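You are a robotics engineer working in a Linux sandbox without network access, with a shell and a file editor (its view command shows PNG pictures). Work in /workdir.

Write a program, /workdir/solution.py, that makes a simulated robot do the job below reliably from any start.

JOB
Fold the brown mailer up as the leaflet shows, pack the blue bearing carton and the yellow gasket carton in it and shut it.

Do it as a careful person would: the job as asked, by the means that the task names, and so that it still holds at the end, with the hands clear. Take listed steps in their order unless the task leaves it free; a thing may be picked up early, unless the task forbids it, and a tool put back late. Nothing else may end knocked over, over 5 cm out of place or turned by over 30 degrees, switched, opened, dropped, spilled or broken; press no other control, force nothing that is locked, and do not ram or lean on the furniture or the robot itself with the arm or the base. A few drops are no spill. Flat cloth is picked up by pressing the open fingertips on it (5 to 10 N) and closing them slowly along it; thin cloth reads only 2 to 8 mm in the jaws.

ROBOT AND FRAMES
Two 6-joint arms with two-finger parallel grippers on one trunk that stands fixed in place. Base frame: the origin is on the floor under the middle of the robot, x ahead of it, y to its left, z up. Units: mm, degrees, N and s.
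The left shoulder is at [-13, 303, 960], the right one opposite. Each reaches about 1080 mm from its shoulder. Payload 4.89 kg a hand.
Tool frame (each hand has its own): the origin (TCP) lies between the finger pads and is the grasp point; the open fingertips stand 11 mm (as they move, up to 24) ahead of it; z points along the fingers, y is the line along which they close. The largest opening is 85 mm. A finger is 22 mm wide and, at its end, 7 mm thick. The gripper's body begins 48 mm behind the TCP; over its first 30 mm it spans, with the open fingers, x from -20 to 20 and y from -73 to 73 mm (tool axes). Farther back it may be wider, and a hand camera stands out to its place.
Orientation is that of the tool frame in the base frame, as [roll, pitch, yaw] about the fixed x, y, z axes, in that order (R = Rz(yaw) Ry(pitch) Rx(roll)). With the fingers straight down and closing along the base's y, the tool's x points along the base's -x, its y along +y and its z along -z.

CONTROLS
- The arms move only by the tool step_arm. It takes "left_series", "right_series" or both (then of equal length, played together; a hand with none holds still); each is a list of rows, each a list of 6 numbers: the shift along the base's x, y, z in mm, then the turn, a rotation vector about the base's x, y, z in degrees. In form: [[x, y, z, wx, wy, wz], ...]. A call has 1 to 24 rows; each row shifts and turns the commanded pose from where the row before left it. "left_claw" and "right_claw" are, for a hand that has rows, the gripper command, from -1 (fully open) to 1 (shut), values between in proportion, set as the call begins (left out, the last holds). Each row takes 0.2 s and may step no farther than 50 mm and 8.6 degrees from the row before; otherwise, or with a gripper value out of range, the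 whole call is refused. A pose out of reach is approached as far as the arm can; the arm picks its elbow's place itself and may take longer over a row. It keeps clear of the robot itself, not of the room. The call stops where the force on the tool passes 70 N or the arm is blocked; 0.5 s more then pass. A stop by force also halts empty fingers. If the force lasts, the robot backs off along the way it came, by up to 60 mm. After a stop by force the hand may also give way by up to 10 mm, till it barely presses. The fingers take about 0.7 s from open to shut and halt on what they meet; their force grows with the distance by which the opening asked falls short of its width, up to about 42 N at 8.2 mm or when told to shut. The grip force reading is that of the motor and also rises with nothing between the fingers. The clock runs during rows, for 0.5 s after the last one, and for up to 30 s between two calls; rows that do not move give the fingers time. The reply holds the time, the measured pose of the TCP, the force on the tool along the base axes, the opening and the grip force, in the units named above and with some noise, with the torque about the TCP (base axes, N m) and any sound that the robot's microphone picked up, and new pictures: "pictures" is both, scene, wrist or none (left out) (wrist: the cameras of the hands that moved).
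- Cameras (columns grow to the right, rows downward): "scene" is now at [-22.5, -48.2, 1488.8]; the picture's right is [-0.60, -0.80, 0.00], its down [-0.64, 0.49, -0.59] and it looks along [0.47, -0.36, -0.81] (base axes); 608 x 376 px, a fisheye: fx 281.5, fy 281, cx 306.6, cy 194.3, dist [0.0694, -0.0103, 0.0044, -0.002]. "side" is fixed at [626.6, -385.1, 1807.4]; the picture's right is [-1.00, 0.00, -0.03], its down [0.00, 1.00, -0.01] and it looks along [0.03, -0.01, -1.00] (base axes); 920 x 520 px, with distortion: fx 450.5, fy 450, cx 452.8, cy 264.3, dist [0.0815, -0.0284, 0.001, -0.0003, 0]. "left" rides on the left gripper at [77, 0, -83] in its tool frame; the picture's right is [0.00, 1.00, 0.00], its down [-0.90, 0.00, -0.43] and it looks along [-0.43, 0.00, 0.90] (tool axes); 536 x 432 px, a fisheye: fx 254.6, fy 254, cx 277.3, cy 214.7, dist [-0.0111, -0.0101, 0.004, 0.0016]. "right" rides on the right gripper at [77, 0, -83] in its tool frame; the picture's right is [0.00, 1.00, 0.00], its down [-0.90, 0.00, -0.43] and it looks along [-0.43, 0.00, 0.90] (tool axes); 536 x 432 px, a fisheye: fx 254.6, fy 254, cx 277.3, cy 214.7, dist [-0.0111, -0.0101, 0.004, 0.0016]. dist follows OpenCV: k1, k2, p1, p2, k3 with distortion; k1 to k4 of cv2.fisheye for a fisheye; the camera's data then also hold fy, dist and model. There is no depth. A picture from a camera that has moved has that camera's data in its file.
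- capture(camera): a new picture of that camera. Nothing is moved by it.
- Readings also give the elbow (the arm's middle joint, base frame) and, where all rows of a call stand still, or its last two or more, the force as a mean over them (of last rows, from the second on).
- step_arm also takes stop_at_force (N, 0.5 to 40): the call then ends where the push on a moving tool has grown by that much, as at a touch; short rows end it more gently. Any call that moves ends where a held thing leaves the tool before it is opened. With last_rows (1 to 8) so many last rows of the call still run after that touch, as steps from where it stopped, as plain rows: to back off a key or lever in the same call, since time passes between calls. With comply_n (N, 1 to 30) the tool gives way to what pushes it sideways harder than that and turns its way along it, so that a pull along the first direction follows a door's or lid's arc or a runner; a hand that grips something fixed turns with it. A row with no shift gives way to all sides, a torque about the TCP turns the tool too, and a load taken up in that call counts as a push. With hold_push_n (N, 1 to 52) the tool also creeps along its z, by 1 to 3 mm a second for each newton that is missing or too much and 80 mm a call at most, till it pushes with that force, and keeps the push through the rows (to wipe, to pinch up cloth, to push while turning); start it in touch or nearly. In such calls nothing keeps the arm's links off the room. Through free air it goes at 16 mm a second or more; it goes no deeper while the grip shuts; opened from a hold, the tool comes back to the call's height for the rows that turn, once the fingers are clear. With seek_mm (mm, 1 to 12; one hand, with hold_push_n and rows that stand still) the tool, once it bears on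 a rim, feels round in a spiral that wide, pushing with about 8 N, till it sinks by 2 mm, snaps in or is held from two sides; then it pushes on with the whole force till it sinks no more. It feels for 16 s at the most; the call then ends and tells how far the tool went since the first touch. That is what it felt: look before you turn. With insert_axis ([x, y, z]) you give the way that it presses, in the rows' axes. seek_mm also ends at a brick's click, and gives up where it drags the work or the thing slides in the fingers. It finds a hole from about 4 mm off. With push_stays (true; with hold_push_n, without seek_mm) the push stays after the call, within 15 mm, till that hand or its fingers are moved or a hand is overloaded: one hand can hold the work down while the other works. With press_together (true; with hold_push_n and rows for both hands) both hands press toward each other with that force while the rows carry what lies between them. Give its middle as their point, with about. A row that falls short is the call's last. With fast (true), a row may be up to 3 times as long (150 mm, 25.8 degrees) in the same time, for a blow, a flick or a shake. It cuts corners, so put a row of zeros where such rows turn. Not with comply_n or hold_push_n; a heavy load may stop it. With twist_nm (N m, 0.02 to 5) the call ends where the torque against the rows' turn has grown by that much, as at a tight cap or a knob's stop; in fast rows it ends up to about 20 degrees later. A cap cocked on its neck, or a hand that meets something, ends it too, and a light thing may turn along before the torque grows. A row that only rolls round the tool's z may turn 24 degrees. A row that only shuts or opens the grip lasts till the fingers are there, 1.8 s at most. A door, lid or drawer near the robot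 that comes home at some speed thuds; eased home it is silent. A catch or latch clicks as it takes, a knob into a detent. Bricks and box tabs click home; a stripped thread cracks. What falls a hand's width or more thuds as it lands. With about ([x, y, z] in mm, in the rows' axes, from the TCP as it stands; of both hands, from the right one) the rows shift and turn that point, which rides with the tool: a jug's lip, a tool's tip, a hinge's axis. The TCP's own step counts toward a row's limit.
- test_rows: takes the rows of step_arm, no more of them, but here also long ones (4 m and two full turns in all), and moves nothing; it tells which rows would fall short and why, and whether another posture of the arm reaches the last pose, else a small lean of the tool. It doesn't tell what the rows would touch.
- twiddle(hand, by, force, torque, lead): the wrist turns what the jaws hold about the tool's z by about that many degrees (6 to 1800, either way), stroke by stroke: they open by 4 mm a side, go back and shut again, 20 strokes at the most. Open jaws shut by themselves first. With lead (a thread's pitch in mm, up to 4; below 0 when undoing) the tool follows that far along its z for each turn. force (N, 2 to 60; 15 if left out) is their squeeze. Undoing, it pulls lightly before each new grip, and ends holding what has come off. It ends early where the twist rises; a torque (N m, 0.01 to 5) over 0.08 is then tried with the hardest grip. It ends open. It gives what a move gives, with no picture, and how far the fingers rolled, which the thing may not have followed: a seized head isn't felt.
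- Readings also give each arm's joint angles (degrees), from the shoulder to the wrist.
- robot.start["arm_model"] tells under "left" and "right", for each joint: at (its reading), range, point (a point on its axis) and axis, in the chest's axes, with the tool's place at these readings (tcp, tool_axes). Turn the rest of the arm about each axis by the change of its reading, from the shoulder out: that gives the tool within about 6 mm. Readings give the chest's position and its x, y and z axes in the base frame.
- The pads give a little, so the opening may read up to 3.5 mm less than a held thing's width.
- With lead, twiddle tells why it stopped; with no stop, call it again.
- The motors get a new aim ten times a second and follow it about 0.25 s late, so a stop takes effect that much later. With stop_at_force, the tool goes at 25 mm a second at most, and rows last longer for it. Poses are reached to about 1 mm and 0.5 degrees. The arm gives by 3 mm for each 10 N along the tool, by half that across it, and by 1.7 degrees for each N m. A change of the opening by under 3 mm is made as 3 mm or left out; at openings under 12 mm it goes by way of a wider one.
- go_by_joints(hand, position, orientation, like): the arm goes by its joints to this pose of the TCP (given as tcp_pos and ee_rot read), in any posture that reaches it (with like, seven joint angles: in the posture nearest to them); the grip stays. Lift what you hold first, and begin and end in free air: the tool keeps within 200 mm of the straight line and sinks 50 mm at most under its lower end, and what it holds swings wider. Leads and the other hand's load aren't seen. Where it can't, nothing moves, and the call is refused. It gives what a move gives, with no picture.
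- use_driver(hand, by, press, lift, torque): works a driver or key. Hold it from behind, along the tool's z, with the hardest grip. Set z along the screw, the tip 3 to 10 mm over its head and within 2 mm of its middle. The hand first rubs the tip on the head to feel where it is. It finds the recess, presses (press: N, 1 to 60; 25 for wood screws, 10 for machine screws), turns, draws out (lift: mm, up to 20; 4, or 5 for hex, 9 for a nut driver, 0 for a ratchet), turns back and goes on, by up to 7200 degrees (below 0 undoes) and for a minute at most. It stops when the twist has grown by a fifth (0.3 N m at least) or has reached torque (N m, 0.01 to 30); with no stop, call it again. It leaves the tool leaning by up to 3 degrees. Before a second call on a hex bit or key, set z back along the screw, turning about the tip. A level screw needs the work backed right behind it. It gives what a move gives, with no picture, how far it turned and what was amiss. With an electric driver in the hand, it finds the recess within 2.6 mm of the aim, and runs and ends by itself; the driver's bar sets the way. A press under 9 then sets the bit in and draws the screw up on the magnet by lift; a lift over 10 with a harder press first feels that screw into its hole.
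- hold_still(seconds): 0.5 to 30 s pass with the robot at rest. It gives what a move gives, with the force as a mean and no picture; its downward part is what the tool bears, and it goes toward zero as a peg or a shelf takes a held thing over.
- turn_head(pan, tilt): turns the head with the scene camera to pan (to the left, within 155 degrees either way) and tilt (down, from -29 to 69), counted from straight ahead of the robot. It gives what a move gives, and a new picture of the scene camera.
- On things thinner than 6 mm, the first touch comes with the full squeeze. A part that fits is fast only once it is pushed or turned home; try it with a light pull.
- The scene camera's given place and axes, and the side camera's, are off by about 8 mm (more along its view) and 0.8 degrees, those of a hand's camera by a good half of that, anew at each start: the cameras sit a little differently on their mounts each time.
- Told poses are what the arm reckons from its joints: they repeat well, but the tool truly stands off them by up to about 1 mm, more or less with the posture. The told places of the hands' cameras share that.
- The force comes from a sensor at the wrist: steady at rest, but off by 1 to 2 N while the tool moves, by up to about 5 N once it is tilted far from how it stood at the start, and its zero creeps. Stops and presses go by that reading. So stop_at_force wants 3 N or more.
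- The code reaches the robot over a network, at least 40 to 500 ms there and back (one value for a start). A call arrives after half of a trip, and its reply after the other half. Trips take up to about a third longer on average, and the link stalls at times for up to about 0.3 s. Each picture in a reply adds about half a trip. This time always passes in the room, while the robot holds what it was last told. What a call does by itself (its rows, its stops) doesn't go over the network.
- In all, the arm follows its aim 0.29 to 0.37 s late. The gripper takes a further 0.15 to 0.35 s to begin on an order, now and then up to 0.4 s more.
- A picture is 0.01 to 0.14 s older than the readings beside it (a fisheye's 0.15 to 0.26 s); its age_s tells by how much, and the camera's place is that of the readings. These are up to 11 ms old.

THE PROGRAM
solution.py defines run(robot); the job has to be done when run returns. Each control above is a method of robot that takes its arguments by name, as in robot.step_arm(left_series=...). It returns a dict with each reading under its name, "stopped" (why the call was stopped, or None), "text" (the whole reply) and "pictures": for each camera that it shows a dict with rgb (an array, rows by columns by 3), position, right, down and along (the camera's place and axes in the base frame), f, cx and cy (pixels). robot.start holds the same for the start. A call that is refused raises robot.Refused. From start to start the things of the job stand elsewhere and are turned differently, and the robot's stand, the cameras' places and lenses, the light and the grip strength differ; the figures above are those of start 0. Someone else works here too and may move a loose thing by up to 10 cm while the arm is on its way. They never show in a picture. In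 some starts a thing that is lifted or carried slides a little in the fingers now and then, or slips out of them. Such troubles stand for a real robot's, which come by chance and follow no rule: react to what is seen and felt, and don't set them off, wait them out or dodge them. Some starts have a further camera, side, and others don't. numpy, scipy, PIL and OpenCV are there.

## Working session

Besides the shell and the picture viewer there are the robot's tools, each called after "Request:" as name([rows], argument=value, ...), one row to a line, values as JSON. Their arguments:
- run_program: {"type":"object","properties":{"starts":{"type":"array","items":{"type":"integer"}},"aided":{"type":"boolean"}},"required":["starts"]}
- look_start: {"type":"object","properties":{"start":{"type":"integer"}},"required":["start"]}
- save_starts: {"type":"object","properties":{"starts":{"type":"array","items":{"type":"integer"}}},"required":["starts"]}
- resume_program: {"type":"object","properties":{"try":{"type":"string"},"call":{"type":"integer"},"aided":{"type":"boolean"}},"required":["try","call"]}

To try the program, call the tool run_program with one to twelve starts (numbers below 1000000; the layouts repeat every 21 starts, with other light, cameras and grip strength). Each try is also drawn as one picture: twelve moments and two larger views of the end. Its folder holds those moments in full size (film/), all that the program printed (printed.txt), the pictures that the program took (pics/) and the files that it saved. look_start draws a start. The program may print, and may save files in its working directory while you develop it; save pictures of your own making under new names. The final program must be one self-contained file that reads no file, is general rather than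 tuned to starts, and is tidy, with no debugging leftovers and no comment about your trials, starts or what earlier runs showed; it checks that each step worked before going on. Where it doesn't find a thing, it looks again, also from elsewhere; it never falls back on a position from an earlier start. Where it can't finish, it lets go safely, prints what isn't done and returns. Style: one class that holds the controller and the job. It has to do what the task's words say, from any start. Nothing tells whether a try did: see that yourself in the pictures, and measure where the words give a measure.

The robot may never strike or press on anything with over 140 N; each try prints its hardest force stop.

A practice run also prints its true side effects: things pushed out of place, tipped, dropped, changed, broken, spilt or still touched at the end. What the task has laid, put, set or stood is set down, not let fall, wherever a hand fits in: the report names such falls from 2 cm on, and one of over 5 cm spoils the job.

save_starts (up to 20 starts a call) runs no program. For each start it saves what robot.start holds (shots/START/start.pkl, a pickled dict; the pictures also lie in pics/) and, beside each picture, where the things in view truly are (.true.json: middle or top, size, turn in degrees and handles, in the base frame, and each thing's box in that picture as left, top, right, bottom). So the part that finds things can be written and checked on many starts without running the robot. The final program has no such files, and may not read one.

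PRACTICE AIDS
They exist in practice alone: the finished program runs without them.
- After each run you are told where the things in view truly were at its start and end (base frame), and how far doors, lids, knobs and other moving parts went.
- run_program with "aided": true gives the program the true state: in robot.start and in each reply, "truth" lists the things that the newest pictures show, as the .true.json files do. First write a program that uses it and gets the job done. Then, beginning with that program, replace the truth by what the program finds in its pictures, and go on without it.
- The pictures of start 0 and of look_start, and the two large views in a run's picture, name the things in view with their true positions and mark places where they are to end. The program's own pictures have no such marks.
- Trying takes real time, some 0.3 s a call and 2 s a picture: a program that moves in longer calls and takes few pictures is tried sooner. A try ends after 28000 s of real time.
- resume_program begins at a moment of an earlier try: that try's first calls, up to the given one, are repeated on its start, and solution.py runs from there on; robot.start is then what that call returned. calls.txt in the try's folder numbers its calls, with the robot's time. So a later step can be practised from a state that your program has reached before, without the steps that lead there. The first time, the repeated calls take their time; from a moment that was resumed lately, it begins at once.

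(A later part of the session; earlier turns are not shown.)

```bash
cd /workdir; ls runs/066_start1004; ls runs/066_start1004/film; ls runs/066_start1004/pics | tail -30; cat runs/066_start1004/printed.txt
```

```text
calls.txt
film
film.png
pics
printed.txt
solution.py
00_0s.png
01_29s.png
02_64s.png
03_91s.png
04_119s.png
05_153s.png
06_230s.png
07_291s.png
08_361s.png
09_453s.png
10_595s.png
11_728s.png
274_left.json
274_left.png
278_right.json
278_right.png
280_right.json
280_right.png
289_right.json
289_right.png
296_right.json
296_right.png
298_right.json
298_right.png
343_left.json
343_left.png
345_left.json
345_left.png
347_left.json
347_left.png
355_right.json
355_right.png
357_right.json
357_right.png
359_right.json
359_right.png
368_right.json
368_right.png
370_right.json
370_right.png
372_right.json
372_right.png
Stopped: the mailer is not seen in the shape that it should have. Not done: shutting the lid.
```

```bash
cd /workdir; wc -l src/*.py solution.py; cat src/d_job.py
```

```text
   200 src/a_head.py
   167 src/b_motion.py
   285 src/c_vision.py
   741 src/d_job.py
   101 src/dev.py
  1397 solution.py
  2891 total
    # ------------------------------------------------------ laying the things out

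    def touch_table(self):
        """Feel the table's height with the left fingertips, at a place that is seen bare before and after."""
        tried = []
        for _ in range(5):
            place = self.free_spot(LEFT, (self.edge + 150, 100), [(taken, 80) for taken in [*self.cartons.values(), *tried]])
            tried.append(place)
            hover = np.array([*place, self.top + 125]), downward(180)
            self.move(LEFT, self.swing(LEFT, hover[0], 180), 0, rest=3)
            if not self.bare(LEFT, place):
                continue
            self.move(LEFT, [self.backed(hover, -70)])
            for _ in range(3):
                self.move(LEFT, [], rest=12, hold_push_n=8)
                self.aim[LEFT] = self.commanded(LEFT)
                felt, height = self.reading["left_force"][2] > 5, self.measured(LEFT)[0][2] - 24
                if felt:
                    break
            self.move(LEFT, [hover], rest=2)
            if felt and self.bare(LEFT, place):
                self.top = self.origin[2] = height
                return
        raise RuntimeError("the table is not felt where it was seen")

    def middle(self):
        """The middle of the flat blank."""
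        return self.origin + turned(Z, self.yaw) @ (0, 52, 0)

    def work_place(self, inward=70):
        """Where the mailer is folded: at the table's edge, so that a finger fits under what overhangs, and in reach of both arms."""
        return np.array([self.edge + inward, min(-120, self.ends[1] - 345), self.top])

    def turning_place(self):
        """Where the flat blank's middle lies while it is turned round."""
        return self.work_place(np.clip(760 - self.edge, 70, 120)) - 50 * Y

    def swept(self):
        """The circles that the blank sweeps while it is turned and folded, widened for a carton's size."""
        return [(self.work_place()[:2], 340), (self.turning_place()[:2], 305)]

    def free_spot(self, hand, near, circles):
        """The place on the table nearest to `near` that a hand reaches upright, off the mailer and these circles."""
        cells = MAP.reshape(-1, 2)
        x, y = cells.T
        good = (x > self.edge + 130) & (x < self.edge + 350) & (y > self.ends[0] + 60) & (y < self.ends[1] - 45)
        good &= np.linalg.norm(cells - ARM_BASES[hand][:2], axis=1) < 890
        cost = np.linalg.norm(cells - near, axis=1)
        for place, radius in [(self.middle()[:2], 285), *circles]:
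            cost += 20 * np.maximum(radius + 12 - np.linalg.norm(cells - place, axis=1), 0)
        return cells[good][cost[good].argmin()]

    def in_the_way(self, place):
        """Whether the blank would hit a carton at that place on its way to the table's edge or while it is worked on."""
        way = self.outline() + np.linspace(0.1, 1, 10)[:, None, None] * (self.turning_place() - self.middle())
        return (np.linalg.norm(way[..., :2] - place, axis=-1).min() < 60
                or any(np.linalg.norm(place - middle) < radius for middle, radius in self.swept()))

    def drag(self, goal, turn):
        """Press on the blank with open fingertips and take its middle toward `goal`, turning it, as far as one press can.

        Tells whether a press was within reach.
        """
        start, ways = self.middle(), []
        # The fingers give and creep on the board, so they have to lead it.
        shift = 1.08 * (goal - start) + 9 * unit(goal - start + 1e-6 * X)
        turn = np.clip(turn, -130, 130)
        roll = 1.2 * turn + np.clip(turn, -4, 4)
        points = [(126, 0), (-126, 0)] + [(0, 0), (0, 88), (0, 174)] * int(abs(turn) < 3)     # only a small panel turns with them
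        for (x, y), facing in itertools.product(points, (1, -1)):
            point = np.array([x, y, 2 * SKIN + reach(85) + 6])
            way, bearing = [], self.unwound(RIGHT, start, self.yaw + 90 - 90 * facing)
            for k in np.linspace(0, 1, 21):
                place = wanted = start + k * shift + turned(Z, self.yaw + k * turn) @ (point - 52 * Y)
                axes = downward(bearing + k * roll)
                while way and self.stretch(RIGHT, (place, axes)) > 900:
                    place = place - X
                twist = abs(bearing + k * roll - self.homeward(RIGHT, place))
                if self.stretch(RIGHT, (place, axes)) > 903 or place[0] < self.edge + 50 or twist > 150:
                    break
                way.append((place, axes))
            ways.append((len(way) - 3 * (x == 0) - (wanted - place)[0] / 12 - twist / 1000, way, point, bearing))
        _, way, point, bearing = max(ways, key=lambda option: option[0])
        if len(way) < 4:
            return False
        self.move(RIGHT, self.swing(RIGHT, way[0][0] + 55 * Z, bearing), 85)
        self.move(RIGHT, way[:1])
        self.move(RIGHT, [], rest=5, hold_push_n=20)
        self.move(RIGHT, way[:0:-2][::-1], mm=12, deg=5.5, rest=1, hold_push_n=20)
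        self.aim[RIGHT] = self.commanded(RIGHT)
        self.back_off(RIGHT, 70)
        self.yaw += turn * (len(way) - 1) / 20
        self.origin = way[-1][0] - turned(Z, self.yaw) @ point - 9 * unit(shift)
        return True

    def lay_out(self):
        """Clear the cartons out of the way and slide the blank to the work place, its front wall over the table's edge."""
        moves = dict.fromkeys(SIZES, 0)
        for _ in range(16):
            hindering = [thing for thing in SIZES if moves[thing] < 3 and (thing not in self.cartons or self.in_the_way(self.cartons[thing]))]
            turn = wrap(-90 - self.yaw)
            overhang = self.edge - (self.origin + turned(Z, self.yaw) @ (-48, -94, 0))[0]     # where the fingertips will be
            if hindering:
                moves[hindering[0]] += 1
                self.clear_away(hindering[0])
            elif abs(turn) > 10 or not 13 < overhang < 40 or abs(self.origin[1] - self.work_place()[1]) > 40:
                self.park(LEFT)
                roomy, goal = self.turning_place(), self.work_place(66) + 52 * X
                cramped = abs(turn) > 45 and np.linalg.norm(self.middle() - roomy) > 50
                if cramped or not self.drag(roomy if abs(turn) > 130 else goal, turn):
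                    self.drag(roomy if abs(turn) > 45 else goal, 0)
                self.notice_cartons(self.locate(RIGHT, distance=400, lean=15, ahead=52))
            elif not self.calibrated:
                self.calibrate()
            else:
                return
        raise RuntimeError("the blank could not be brought to the table's edge")

    # ------------------------------------------------------------------ folding

    def carry_mailer(self, inward, yaw):
        """Slide and turn the mailer by the right hand's pinch, to a yaw between -90 and 140."""
        for _ in range(3):
            goal, turn = self.work_place(inward), yaw - wrap(self.yaw - 25) - 25
            start, axes = self.aim[RIGHT]
            count = int(max(abs(turn) / 8, np.linalg.norm(goal - self.origin) / 20)) + 2
            way = []
            for k in np.arange(1, count + 1) / count:
                spin = turned(Z, k * turn)
                middle = self.origin + k * (goal - self.origin)
                way.append((middle + spin @ (start - self.origin) + 1.5 * (k < 1) * Z, spin @ axes))
            if not self.move(RIGHT, way, deg=8.3, laden=True) and self.reading["right_opening"] > 1:
                self.origin, self.yaw = goal, yaw
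                return
            self.let_go(RIGHT, 44)
            loose = [] if "right inner" in self.fold else ["front"]
            self.fold.update(dict.fromkeys(loose, 52))
            self.retake_front(self.pinch, 200, loose)
            self.upright_front()
        raise RuntimeError("the mailer could not be turned")

    def front_pinch(self, angle):
        """The pose that pinches the front wall while it stands at that angle, leaning to the mailer's left."""
        up = np.array([0, -cos(angle), sin(angle)])
        side, x, lean = self.pinch
        return self.tips((side * x, -HALF_Y, SKIN) + 38 * up, tool(-side * sin(lean) * X - cos(lean) * up, side * X), 3)

    def bend_front(self, end):
        """Turn the pinched front wall about its crease."""
        turn = end - self.fold["front"]
        crease = self.origin + turned(Z, self.yaw) @ (0, -HALF_Y, SKIN)
        place, axes = self.aim[RIGHT]
        spins = [turned(turned(Z, self.yaw) @ -X, angle) for angle in np.linspace(0, turn, int(abs(turn) // 8) + 2)[1:]]
        self.move(RIGHT, [(crease + spin @ (place - crease), spin @ axes) for spin in spins])
        self.fold["front"] = end

    def upright_front(self):
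        """Stand the pinched front wall upright, its crease on the table."""
        self.bend_front(91)
        self.move(RIGHT, [], rest=8, hold_push_n=6)
        self.aim[RIGHT] = self.measured(RIGHT)
        self.move(RIGHT, [self.backed(self.aim[RIGHT], 1.8)])

    def take_front(self, pinch, height):
        """Pinch the front wall with the right hand, coming from that height. Tells whether the jaws hold it."""
        self.pinch, self.fold["front"] = pinch, max(self.fold.get("front", 0), 14)
        pose = self.front_pinch(self.fold["front"])
        clear = self.backed(pose, 48)
        self.move(RIGHT, self.swing(RIGHT, clear[0] + height * Z, self.yaw + 90 - 90 * pinch[0]), 44)
        self.move(RIGHT, [(clear[0] + height / 2 * Z, clear[1]), clear])
        if not self.move(RIGHT, [pose], mm=20) and 1 < self.grip(RIGHT, 0) < 6:
            return True
        self.let_go(RIGHT, 44)
        return False

    def retake_front(self, pinch, bearing, loose):
        """Look at the mailer from that bearing and pinch its front wall."""
        for _ in range(3):
            self.locate(RIGHT, bearing, loose, lean=25)
            if self.take_front(pinch, 60 if self.fold["front"] > 80 else 90):
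                return
        raise RuntimeError("the front wall could not be pinched")

    def raise_front(self):
        """Pinch the front wall where it overhangs the table, fold it up and turn the back wall out over the edge."""
        for _ in range(3):
            self.lay_out()
            if self.take_front(OVER_LEFT, 170):
                break
            self.fold["front"] = 0
            self.locate(RIGHT, distance=400, ahead=52)
        else:
            raise RuntimeError("the front wall could not be pinched")
        self.bend_front(100)
        self.bend_front(90)
        self.carry_mailer(78, 54)
        self.bend_front(47)
        self.let_go(RIGHT)

    def press_down(self, hand, pose, opening, force):
        """Set the fingertips on the board at `pose` and leave them pressing."""
        self.move(hand, [self.backed(pose, 90), self.backed(pose, 5)], opening)
        self.move(hand, [], rest=7, hold_push_n=force, push_stays=True)
        self.aim[hand] = self.commanded(hand)

    def back_sweep(self, angle, radius, pitch):
        """The pose in which the left fingertips bear on the outside of the back wall."""
        point = (-35, HALF_Y + radius * cos(angle), SKIN + radius * sin(angle))
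        return self.touching(point, (0, sin(angle), -cos(angle)), tool((0, -cos(pitch), -sin(pitch)), Y - Z))

    def reach_under_back(self):
        """Take the left fingertips round the lid and under the back wall."""
        under = self.shifted(self.back_sweep(0, 55, 22), (0, 0, -140))
        beside = self.shifted(under, (-168, -12, 0))
        self.move(LEFT, self.swing(LEFT, self.shifted(under, (40, 70, 400))[0], self.yaw + 90), 0)
        self.move(LEFT, [self.shifted(under, (-30, 20, 270)), (beside[0] + 230 * Z, beside[1]), beside, under])

    def raise_back(self):
        """Crease the back wall while the right hand presses the base down, then fold it over till it stays upright."""
        self.move(RIGHT, [self.shifted(self.aim[RIGHT], (0, 30, 45))])
        self.locate(RIGHT, 250, ["front"], 350)
        press = self.tips((0, -27, 2 * SKIN + 3), tool((0, sin(16), -cos(16)), -Y), 85)
        self.move(RIGHT, self.swing(RIGHT, press[0] + 120 * Z, self.yaw - 90), 85)
        self.press_down(RIGHT, press, 85, 25)
        self.reach_under_back()
        self.move(LEFT, [self.back_sweep(*step) for step in BACK_SWEEP[:8]], mm=20)
        self.move(LEFT, [self.back_sweep(*step) for step in BACK_SWEEP[7:1:-1]], mm=20)
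        self.back_off(RIGHT, 118)
        self.fold["back"] = 52
        self.retake_front(OVER_LEFT, 250, ["front", "back", "lid"])
        for attempt in range(3):
            if attempt:
                self.park(LEFT)
                self.carry_mailer(78, 54)
                self.reach_under_back()
                self.move(LEFT, [self.back_sweep(*step) for step in BACK_SWEEP[:3]], mm=20)
            self.overfold_back()
            self.carry_mailer(100, 140)
            self.look_from_side(1, ["back", "right back ear"])
            if self.fold["back"] > 85:
                return
        raise RuntimeError("the back wall does not stay upright")

    def overfold_back(self):
        """Fold the back wall nearly flat and hold it there a while: a crease keeps only about six tenths of its fold."""
        self.bend_front(34)
        for steps in (BACK_SWEEP[3:8], BACK_SWEEP[8:]):
            self.move(LEFT, [self.back_sweep(*step) for step in steps], mm=20, rest=1)
        for angle in (155, 162, 168, 174):
            self.move(LEFT, [self.back_sweep(angle, 55 - (angle - 155) * 0.3, 74)], mm=6, rest=1)
        self.robot.hold_still(seconds=25)
        self.move(LEFT, [self.back_sweep(a, 50, min(a / 2 - 5, 70)) for a in range(160, 69, -10)], mm=10)
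        self.move(LEFT, [self.shifted(self.back_sweep(60, 50, 28), (20, 70, 20))])
        self.park(LEFT)
        self.upright_front()
        self.fold.update({"back": 90, "lid": -9, "left back ear": -44, "right back ear": -44})

    def look_from_side(self, side, loose):
        """Look at the mailer with the left hand, aslant from that side."""
        return self.locate(LEFT, self.yaw + 90 - 90 * side, ["lid", "tuck", *loose], 400, 42)

    def ear_sweep(self, side, end, angle, gap=0):
        """The pose in which the left fingertips bear on the outside of an ear; end is -1 for the front."""
        outward = np.interp(angle, [90, 170], [48, 15])
        endward = np.interp(angle, [-40, 0, 60, 90, 130, 170], [20, 10, 0, -5, -16, -20] if end > 0 else [20, 10, 0, 0, 0, -18])
        radius = np.interp(angle, [40, 90, 130, 165], [40, 30, 30, 40])
        axes = tool((-side * np.tan(np.radians(outward)), -end * np.tan(np.radians(endward)), -1), -Y)
        along = np.array([side * cos(angle), -end * sin(angle), 0])
        normal = np.array([side * sin(angle), end * cos(angle), 0])
        return self.touching((side * EAR_X, end * HALF_Y, 18) + radius * along + gap * normal, normal, axes)
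< truncated lines 278-468 >
...p(self.homeward(hand, goal) - bearing_of(axes)) * (width < 60)
        if self.carry([(start + k * (np.r_[goal, 0] - start) + turned(Z, k * turn) @ (place - start) + 12 * Z, turned(Z, k * turn) @ axes)
                       for k in (0.25, 0.5, 0.75, 1)]):
            self.set_down(15)
            self.cartons[thing] = goal
            self.grip(hand, 85)
            self.rise(hand, self.top + 100)
        else:
            self.find_carton(hand, thing)

    def clear_away(self, thing):
        """Look at a carton from near by and, if it is in the blank's way, set it aside."""
        hand = self.hand_for(thing)
        self.park(OTHER[hand])
        known = self.within_reach(hand, thing)
        if self.in_the_way(self.cartons[thing]):
            self.set_aside(thing, self.pick(hand, thing, known))

    def stow(self, thing, x):
        """Carry the held carton low over the table, then over the mailer's wall, and put it in. Tells whether it was held throughout."""
        hand, width = self.held
        beside = self.tips((-200 if hand == LEFT else 200, -12, 15), tool(-Z, -Y), width)
        over = self.tips((x, -12, 90), tool(-Z, -Y), width)
        if not (self.carry(self.swing(hand, beside[0], self.yaw - 90)) and self.carry([self.shifted(beside, (0, 0, 75)), over], rest=2)):
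            return False
        view = self.picture(hand)
        slid = self.slid(view, thing)
        if not self.recognise(view):
            self.locate(hand, self.yaw - 90, distance=300, lean=20, ahead=0)
        return self.put_in(x, np.clip(3 + slid, -25, 12))

    def put_in(self, x, y):
        """Set the held carton down at that place in the mailer and draw the hand out. Tells whether it was held till it stood."""
        hand, width = self.held
        low = self.tips((x, y, 2 * SKIN + 4.5), tool(-Z, -Y), width)
        if not self.carry([self.backed(low, self.aim[hand][0][2] - low[0][2]), self.backed(low, 25)], 20):
            return False
        self.set_down(28)
        self.move(hand, [self.backed(low, 75), self.shifted(low, (0, -12, 100))], mm=25)
        return True

    def regain(self, hand, thing, corners):
        """Take up a carton that has fallen into the mailer, as far as the jaws fit round it there. Tells whether they hold it."""
        (x, y), span, width = corners.mean(0), np.ptp(corners[:, 0]), SIZES[thing][1]
        if abs(x) > 45 or span > 72:
            return False
        low = self.tips((x, np.clip(y, -25, 12), 2 * SKIN + 8), tool(-Z, -Y), width)
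        self.move(hand, [self.shifted(low, (0, -12, 100)), self.backed(low, 75)], span + 8, rest=2)
        self.move(hand, [low], mm=5, stop_at_force=4)
        self.back_off(hand, 1.5)
        if abs(self.grip(hand, width - 2.7) - width) < 1.8:
            self.held = hand, width
            return self.carry([self.backed(self.aim[hand], 25)], 10)
        self.move(hand, [self.backed(low, 100)], width + 6, mm=15)
        return False

    def inspect(self, hand, thing):
        """The x and y of a carton's corners in the mailer's frame, or None if it isn't seen in there."""
        view = self.locate(hand, self.yaw - 90, ["lid", "tuck"], 290, 14, 0)
        place = self.spot(view, thing)
        if place is None or np.linalg.norm(place - self.origin[:2]) > 90:
            self.notice_cartons(view, [thing])
            return None
        floor = self.top + 2 * SKIN
        known = (self.fit_carton(view, thing, place, floor) or self.fit_carton(view, thing, place, floor + SIZES["blue"][2])
                 or {"x": place[0], "y": place[1], "yaw": self.yaw + 90})
        corners = np.c_[SOLIDS[thing]["base"][0], np.zeros(4)] @ turned(Z, known["yaw"]).T + (known["x"], known["y"], 0)
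        return (corners - self.origin) @ turned(Z, self.yaw)[:, :2]

    def pack(self, thing, x):
        """Put a carton in the mailer. Gives the hand that did it, and the carton's corners."""
        for _ in range(6):
            hand = self.hand_for(thing)
            self.park(OTHER[hand])
            pose = self.pick(hand, thing, self.within_reach(hand, thing))
            if pose[1][2, 2] > -cos(1) or self.held[1] > 60:    # only held upright across its short way does it fit in
                self.set_aside(thing, pose)
                continue
            stowed = self.stow(thing, x)
            corners = self.inspect(hand, thing)
            if corners is not None and not stowed:
                if self.regain(hand, thing, corners):
                    self.put_in(x, 3)
                corners = self.inspect(hand, thing)
            if corners is not None:
                return hand, corners
        raise RuntimeError(f"the {thing} carton could not be put in")

    def pack_both(self):
        """The jaws fit in only near the middle, so the first carton is pushed aside; if it won't go, the second is set on it."""
        self.locate(RIGHT, self.yaw - 90, ["lid", "tuck"], 300, 20, 0)
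        hand, corners = self.pack("blue", 17)
        side = 1 if corners[:, 0].mean() > 0 else -1
        for _ in range(3):
            near, far = min(side * corners[:, 0]), max(side * corners[:, 0])
            if far > 64:
                break
            self.nudge(hand, side, side * near, side * (near + 67 - far))
            corners = self.inspect(hand, "blue")
            if corners is None:
                raise RuntimeError("the blue carton is no longer seen in the mailer")
        self.pack("yellow", side * (-21 if min(side * corners[:, 0]) > 8 else 21))

    def nudge(self, hand, side, start, end):
        """Push a carton along the mailer's floor toward that side, its near face from x = start to end."""
        def behind(x, height):
            return self.tips((x - side * 7.5, 3, height), tool(-Z, -Y))

        self.move(hand, [self.shifted(behind(start - side * 7, 110), (0, -12, 0)), behind(start - side * 7, 85)], 0, rest=2)
        self.move(hand, [behind(start - side * 7, 8)], mm=25)
        self.move(hand, [behind(end, 8)], mm=6, rest=1)
        self.move(hand, [behind(end - side * 5, 12), behind(end - side * 5, 100)])

    # ------------------------------------------------------------------ shutting

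    def wing_sweep(self, side, angle, opening=55):
        """The pose in which the open jaws bear on a wing that stands at that angle."""
        axes = tool((-side * cos(33), -sin(33), 0), Y)
        radius = np.interp(angle, [0, 90, 125], [43, 42, 40])
        return self.on_lid_flap((side * WING_X, LID_Y + 62, 0), side * X, angle, radius, axes, opening)

    def wing_squeeze(self, side, opening, gap):
        """The pose with the jaws across a folded wing and the lid, `gap` clear of the lid's outside."""
        axes = tool((-side * cos(33), -sin(33), 0), Y)
        return self.tips((side * 50, LID_Y + 62, opening / 2 - gap), axes, opening, "lid")

    def flatten_wing(self, hand, side, shut):
        """Roll a wing over and squeeze it onto the lid, so that it will spring back to a right angle only."""
        behind = self.wing_sweep(side, -20)
        clear = self.backed(behind, 40)
        self.move(hand, self.swing(hand, self.shifted(clear, (side * 45, -75, 20))[0], self.yaw + 90 + 90 * side), 55)
        self.move(hand, [self.shifted(clear, (side * 20, -10, 0)), clear, behind])
        for angles in ((0, 15, 30, 45), (60, 75, 90), (105, 115, 125)):
            self.move(hand, [self.wing_sweep(side, a) for a in angles], mm=10, rest=1)
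        for opening, gap in ((36, 4), (20, 1), (shut, 0)):
            self.move(hand, [self.wing_squeeze(side, opening, gap)], opening, mm=4, rest=1)
        self.fold[SIDES[side] + " wing"] = 175

    def turn_lid(self, hand, end, pose):
        """Turn the lid to that angle by a hand that holds it at pose()."""
        way = []
        for angle in np.linspace(self.fold["lid"], end, int(abs(end - self.fold["lid"]) / 4) + 2)[1:]:
            self.fold["lid"] = angle
            way.append(pose())
        self.move(hand, way, rest=1)

    def tilt_lid(self, end):
        """Tilt the lid by the left hand, which pinches it through its wing."""
        self.turn_lid(LEFT, end, lambda: self.wing_squeeze(-1, 4, 0))

    def free_wing(self, hand, side):
        """Open the jaws wide, so that the wing springs back between them, and back off."""
        self.move(hand, [self.wing_squeeze(side, 72, 7)], 72, mm=8, rest=2)
        self.back_off(hand, 70)
        self.fold[SIDES[side] + " wing"] = 92

    def square_wing(self):
        """Push the left wing back from inside: having served as the lid's handle, it keeps more than a right angle."""
        def inside(x):
            return self.tips((x, LID_Y + 46, 40), tool((0, -sin(42), -cos(42)), -X), 0, "lid")

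        clear = self.backed(inside(-33), 75)
        self.move(LEFT, self.swing(LEFT, self.shifted(clear, (-110, -60, 110))[0], self.yaw + 180), 0)
        self.move(LEFT, [self.shifted(clear, (-40, -30, 25)), clear])
        self.move(LEFT, [inside(-33)], mm=15)
        self.move(LEFT, [inside(-68)], mm=8, rest=2)
        self.move(LEFT, [inside(-56), self.backed(inside(-56), 75)], mm=15)
        self.move(LEFT, [self.shifted(self.aim[LEFT], (-140, -20, 30))])

    def tuck_sweep(self, angle, radius=33, opening=50):
        """The pose in which a finger bears on the tuck flap while it stands at that angle."""
        lean = np.interp(angle, [0, 45, TUCK], [8, 10, TUCK_LEAN]) if opening == 0 else TUCK_LEAN
        axes = tool((0, -cos(lean), sin(lean)), X)
        return self.on_lid_flap((10, TUCK_Y, 0), Y, angle, radius, axes, opening)

    def roll_tuck(self):
        """Fold the tuck flap over, ending with the jaws across the corner that it makes with the lid."""
        behind = self.tuck_sweep(-30, 50, 0)
        self.move(RIGHT, [self.shifted(self.aim[RIGHT], (10, 0, 90))])
        self.move(RIGHT, self.swing(RIGHT, behind[0] + 35 * Z, self.yaw), 0)
        self.move(RIGHT, [behind])
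        for steps in (((-15, 45), (0, 45), (15, 45), (30, 45), (45, 44)), ((60, 42), (75, 40), (90, 40), (100, 40))):
            self.move(RIGHT, [self.tuck_sweep(*step, 0) for step in steps], mm=10, rest=1)
        self.move(RIGHT, [self.tuck_sweep(a, 42, 0) for a in (80, 60, 40)], mm=12)
        self.move(RIGHT, [self.tuck_sweep(35, 44)], 50, mm=8, rest=2)
        for steps in (((50, 42), (65, 40), (80, 38)), ((92, 36), (102, 34), (TUCK, 33))):
            self.move(RIGHT, [self.tuck_sweep(*step) for step in steps], mm=10, rest=1)
        self.move(RIGHT, [self.tuck_sweep(TUCK, 33, TUCK_GAP)], TUCK_GAP, mm=2, rest=2)
        self.fold["tuck"] = TUCK

    def lower_lid(self, end):
        """Lower the lid by the right hand, which holds its corner with the tuck flap."""
        self.turn_lid(RIGHT, end, lambda: self.tuck_sweep(TUCK, 33, TUCK_GAP))

    def press_lid(self):
        """Turn the hand upright about the fingertip that lies on the lid, which frees the tuck flap, and press the lid home.

        Tells whether a light touch then finds the lid level with the walls.
        """
        start, way = self.fold["lid"], []
        for angle, lean in [*zip(np.linspace(start, 73, 7), np.linspace(start - TUCK_LEAN, 0, 7)), (78, 0), (84, 0), (90, 0)]:
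            self.fold["lid"], slant = angle, angle - lean
            tip = np.array([10, LID_Y + 83, 0]) + TUCK_GAP / 2 * np.array([0, sin(slant), cos(slant)])
            way.append(self.tips(tip, tool((0, -cos(slant), sin(slant)), X), TUCK_GAP, "lid"))
        self.move(RIGHT, way[1:7], rest=1)
        self.move(RIGHT, way[7:], mm=3)
        self.fold["tuck"] = 90
        for depth in (4, 7, 10):
            self.move(RIGHT, [self.backed(way[-1], -depth)], mm=3, rest=3)
            self.move(RIGHT, [self.backed(way[-1], 20)], mm=10, rest=2)
            self.move(RIGHT, [self.backed(way[-1], -4)], mm=4, stop_at_force=3)
            proud = self.measured(RIGHT)[0][2] - way[-1][0][2]
            if proud < 8:
                break
        self.back_off(RIGHT, 70, mm=15)
        return proud < 8

    def fold_flaps(self):
        """Fold in the lid's wings and its tuck flap, which the right hand keeps holding. Tells whether all three are seen folded."""
        flaps = ["left wing", "right wing", "tuck"]
        self.park(LEFT)
        self.retake_front(OVER_RIGHT, 190, ["lid", *flaps])
        if np.linalg.norm(self.origin - self.work_place(90)) > 30 or abs(wrap(self.yaw + 90)) > 6:
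            self.carry_mailer(90, -90)
        self.flatten_wing(LEFT, -1, 4)
        self.tilt_lid(8)
        self.let_go(RIGHT)
        self.flatten_wing(RIGHT, 1, 12)
        self.free_wing(RIGHT, 1)
        self.tilt_lid(24)
        self.roll_tuck()
        self.free_wing(LEFT, -1)
        view = self.locate(LEFT, self.yaw - 135, (), 400, 42)
        return not any(self.sticks_out(view, {flap: angle}) for flap in flaps for angle in (0, 45))

    def shut(self):
        """Fold the lid's flaps, lead them into the mailer and press the lid home."""
        for _ in range(2):
            if self.fold_flaps():
                break
            self.let_go(RIGHT, 70)
            self.park(RIGHT)
            self.fold.update(lid=8, tuck=65)
        else:
            raise RuntimeError("the lid's flaps do not stay folded")
        self.square_wing()
        self.park(LEFT)
        self.lower_lid(68)
        level = self.press_lid()
        view = self.locate(RIGHT, self.yaw - 50, (), 260, 45, 0)
        self.park(RIGHT)
        if not level or self.sticks_out(view, {"lid": 50, "tuck": 55}):
            raise RuntimeError("the lid does not stay shut")

    # ------------------------------------------------------------------ the job

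    def give_up(self):
        """Set down what is held, let go of the mailer and take both hands away."""
        with contextlib.suppress(RuntimeError, self.robot.Refused):
            if self.held:
                self.set_down(self.aim[self.held[0]][0][2] - self.top)
        for hand in self.aim:
            with contextlib.suppress(RuntimeError, self.robot.Refused):
                if self.top and self.aim[hand][0][2] < self.top + 200:
                    self.let_go(hand, np.clip(self.reading[hand + "_opening"] + 20, 44, 85))
                    self.park(hand)

    def work(self):
        """Do the steps in their order; if one fails, let go and tell what is left."""
        steps = [(self.survey, "finding the things"), (self.touch_table, "feeling the table"),
                 (self.raise_front, "folding the front wall"), (self.raise_back, "folding the back wall"),
                 (self.fold_sides, "folding the side walls"), (self.pack_both, "packing the cartons"), (self.shut, "shutting the lid")]
        while steps:
            try:
                steps[0][0]()
            except Exception as error:
                self.give_up()
                print(f"Stopped: {error}. Not done: {', '.join(name for _, name in steps)}.")
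                return
            del steps[0]
        print("The mailer is folded, packed and shut.")
```

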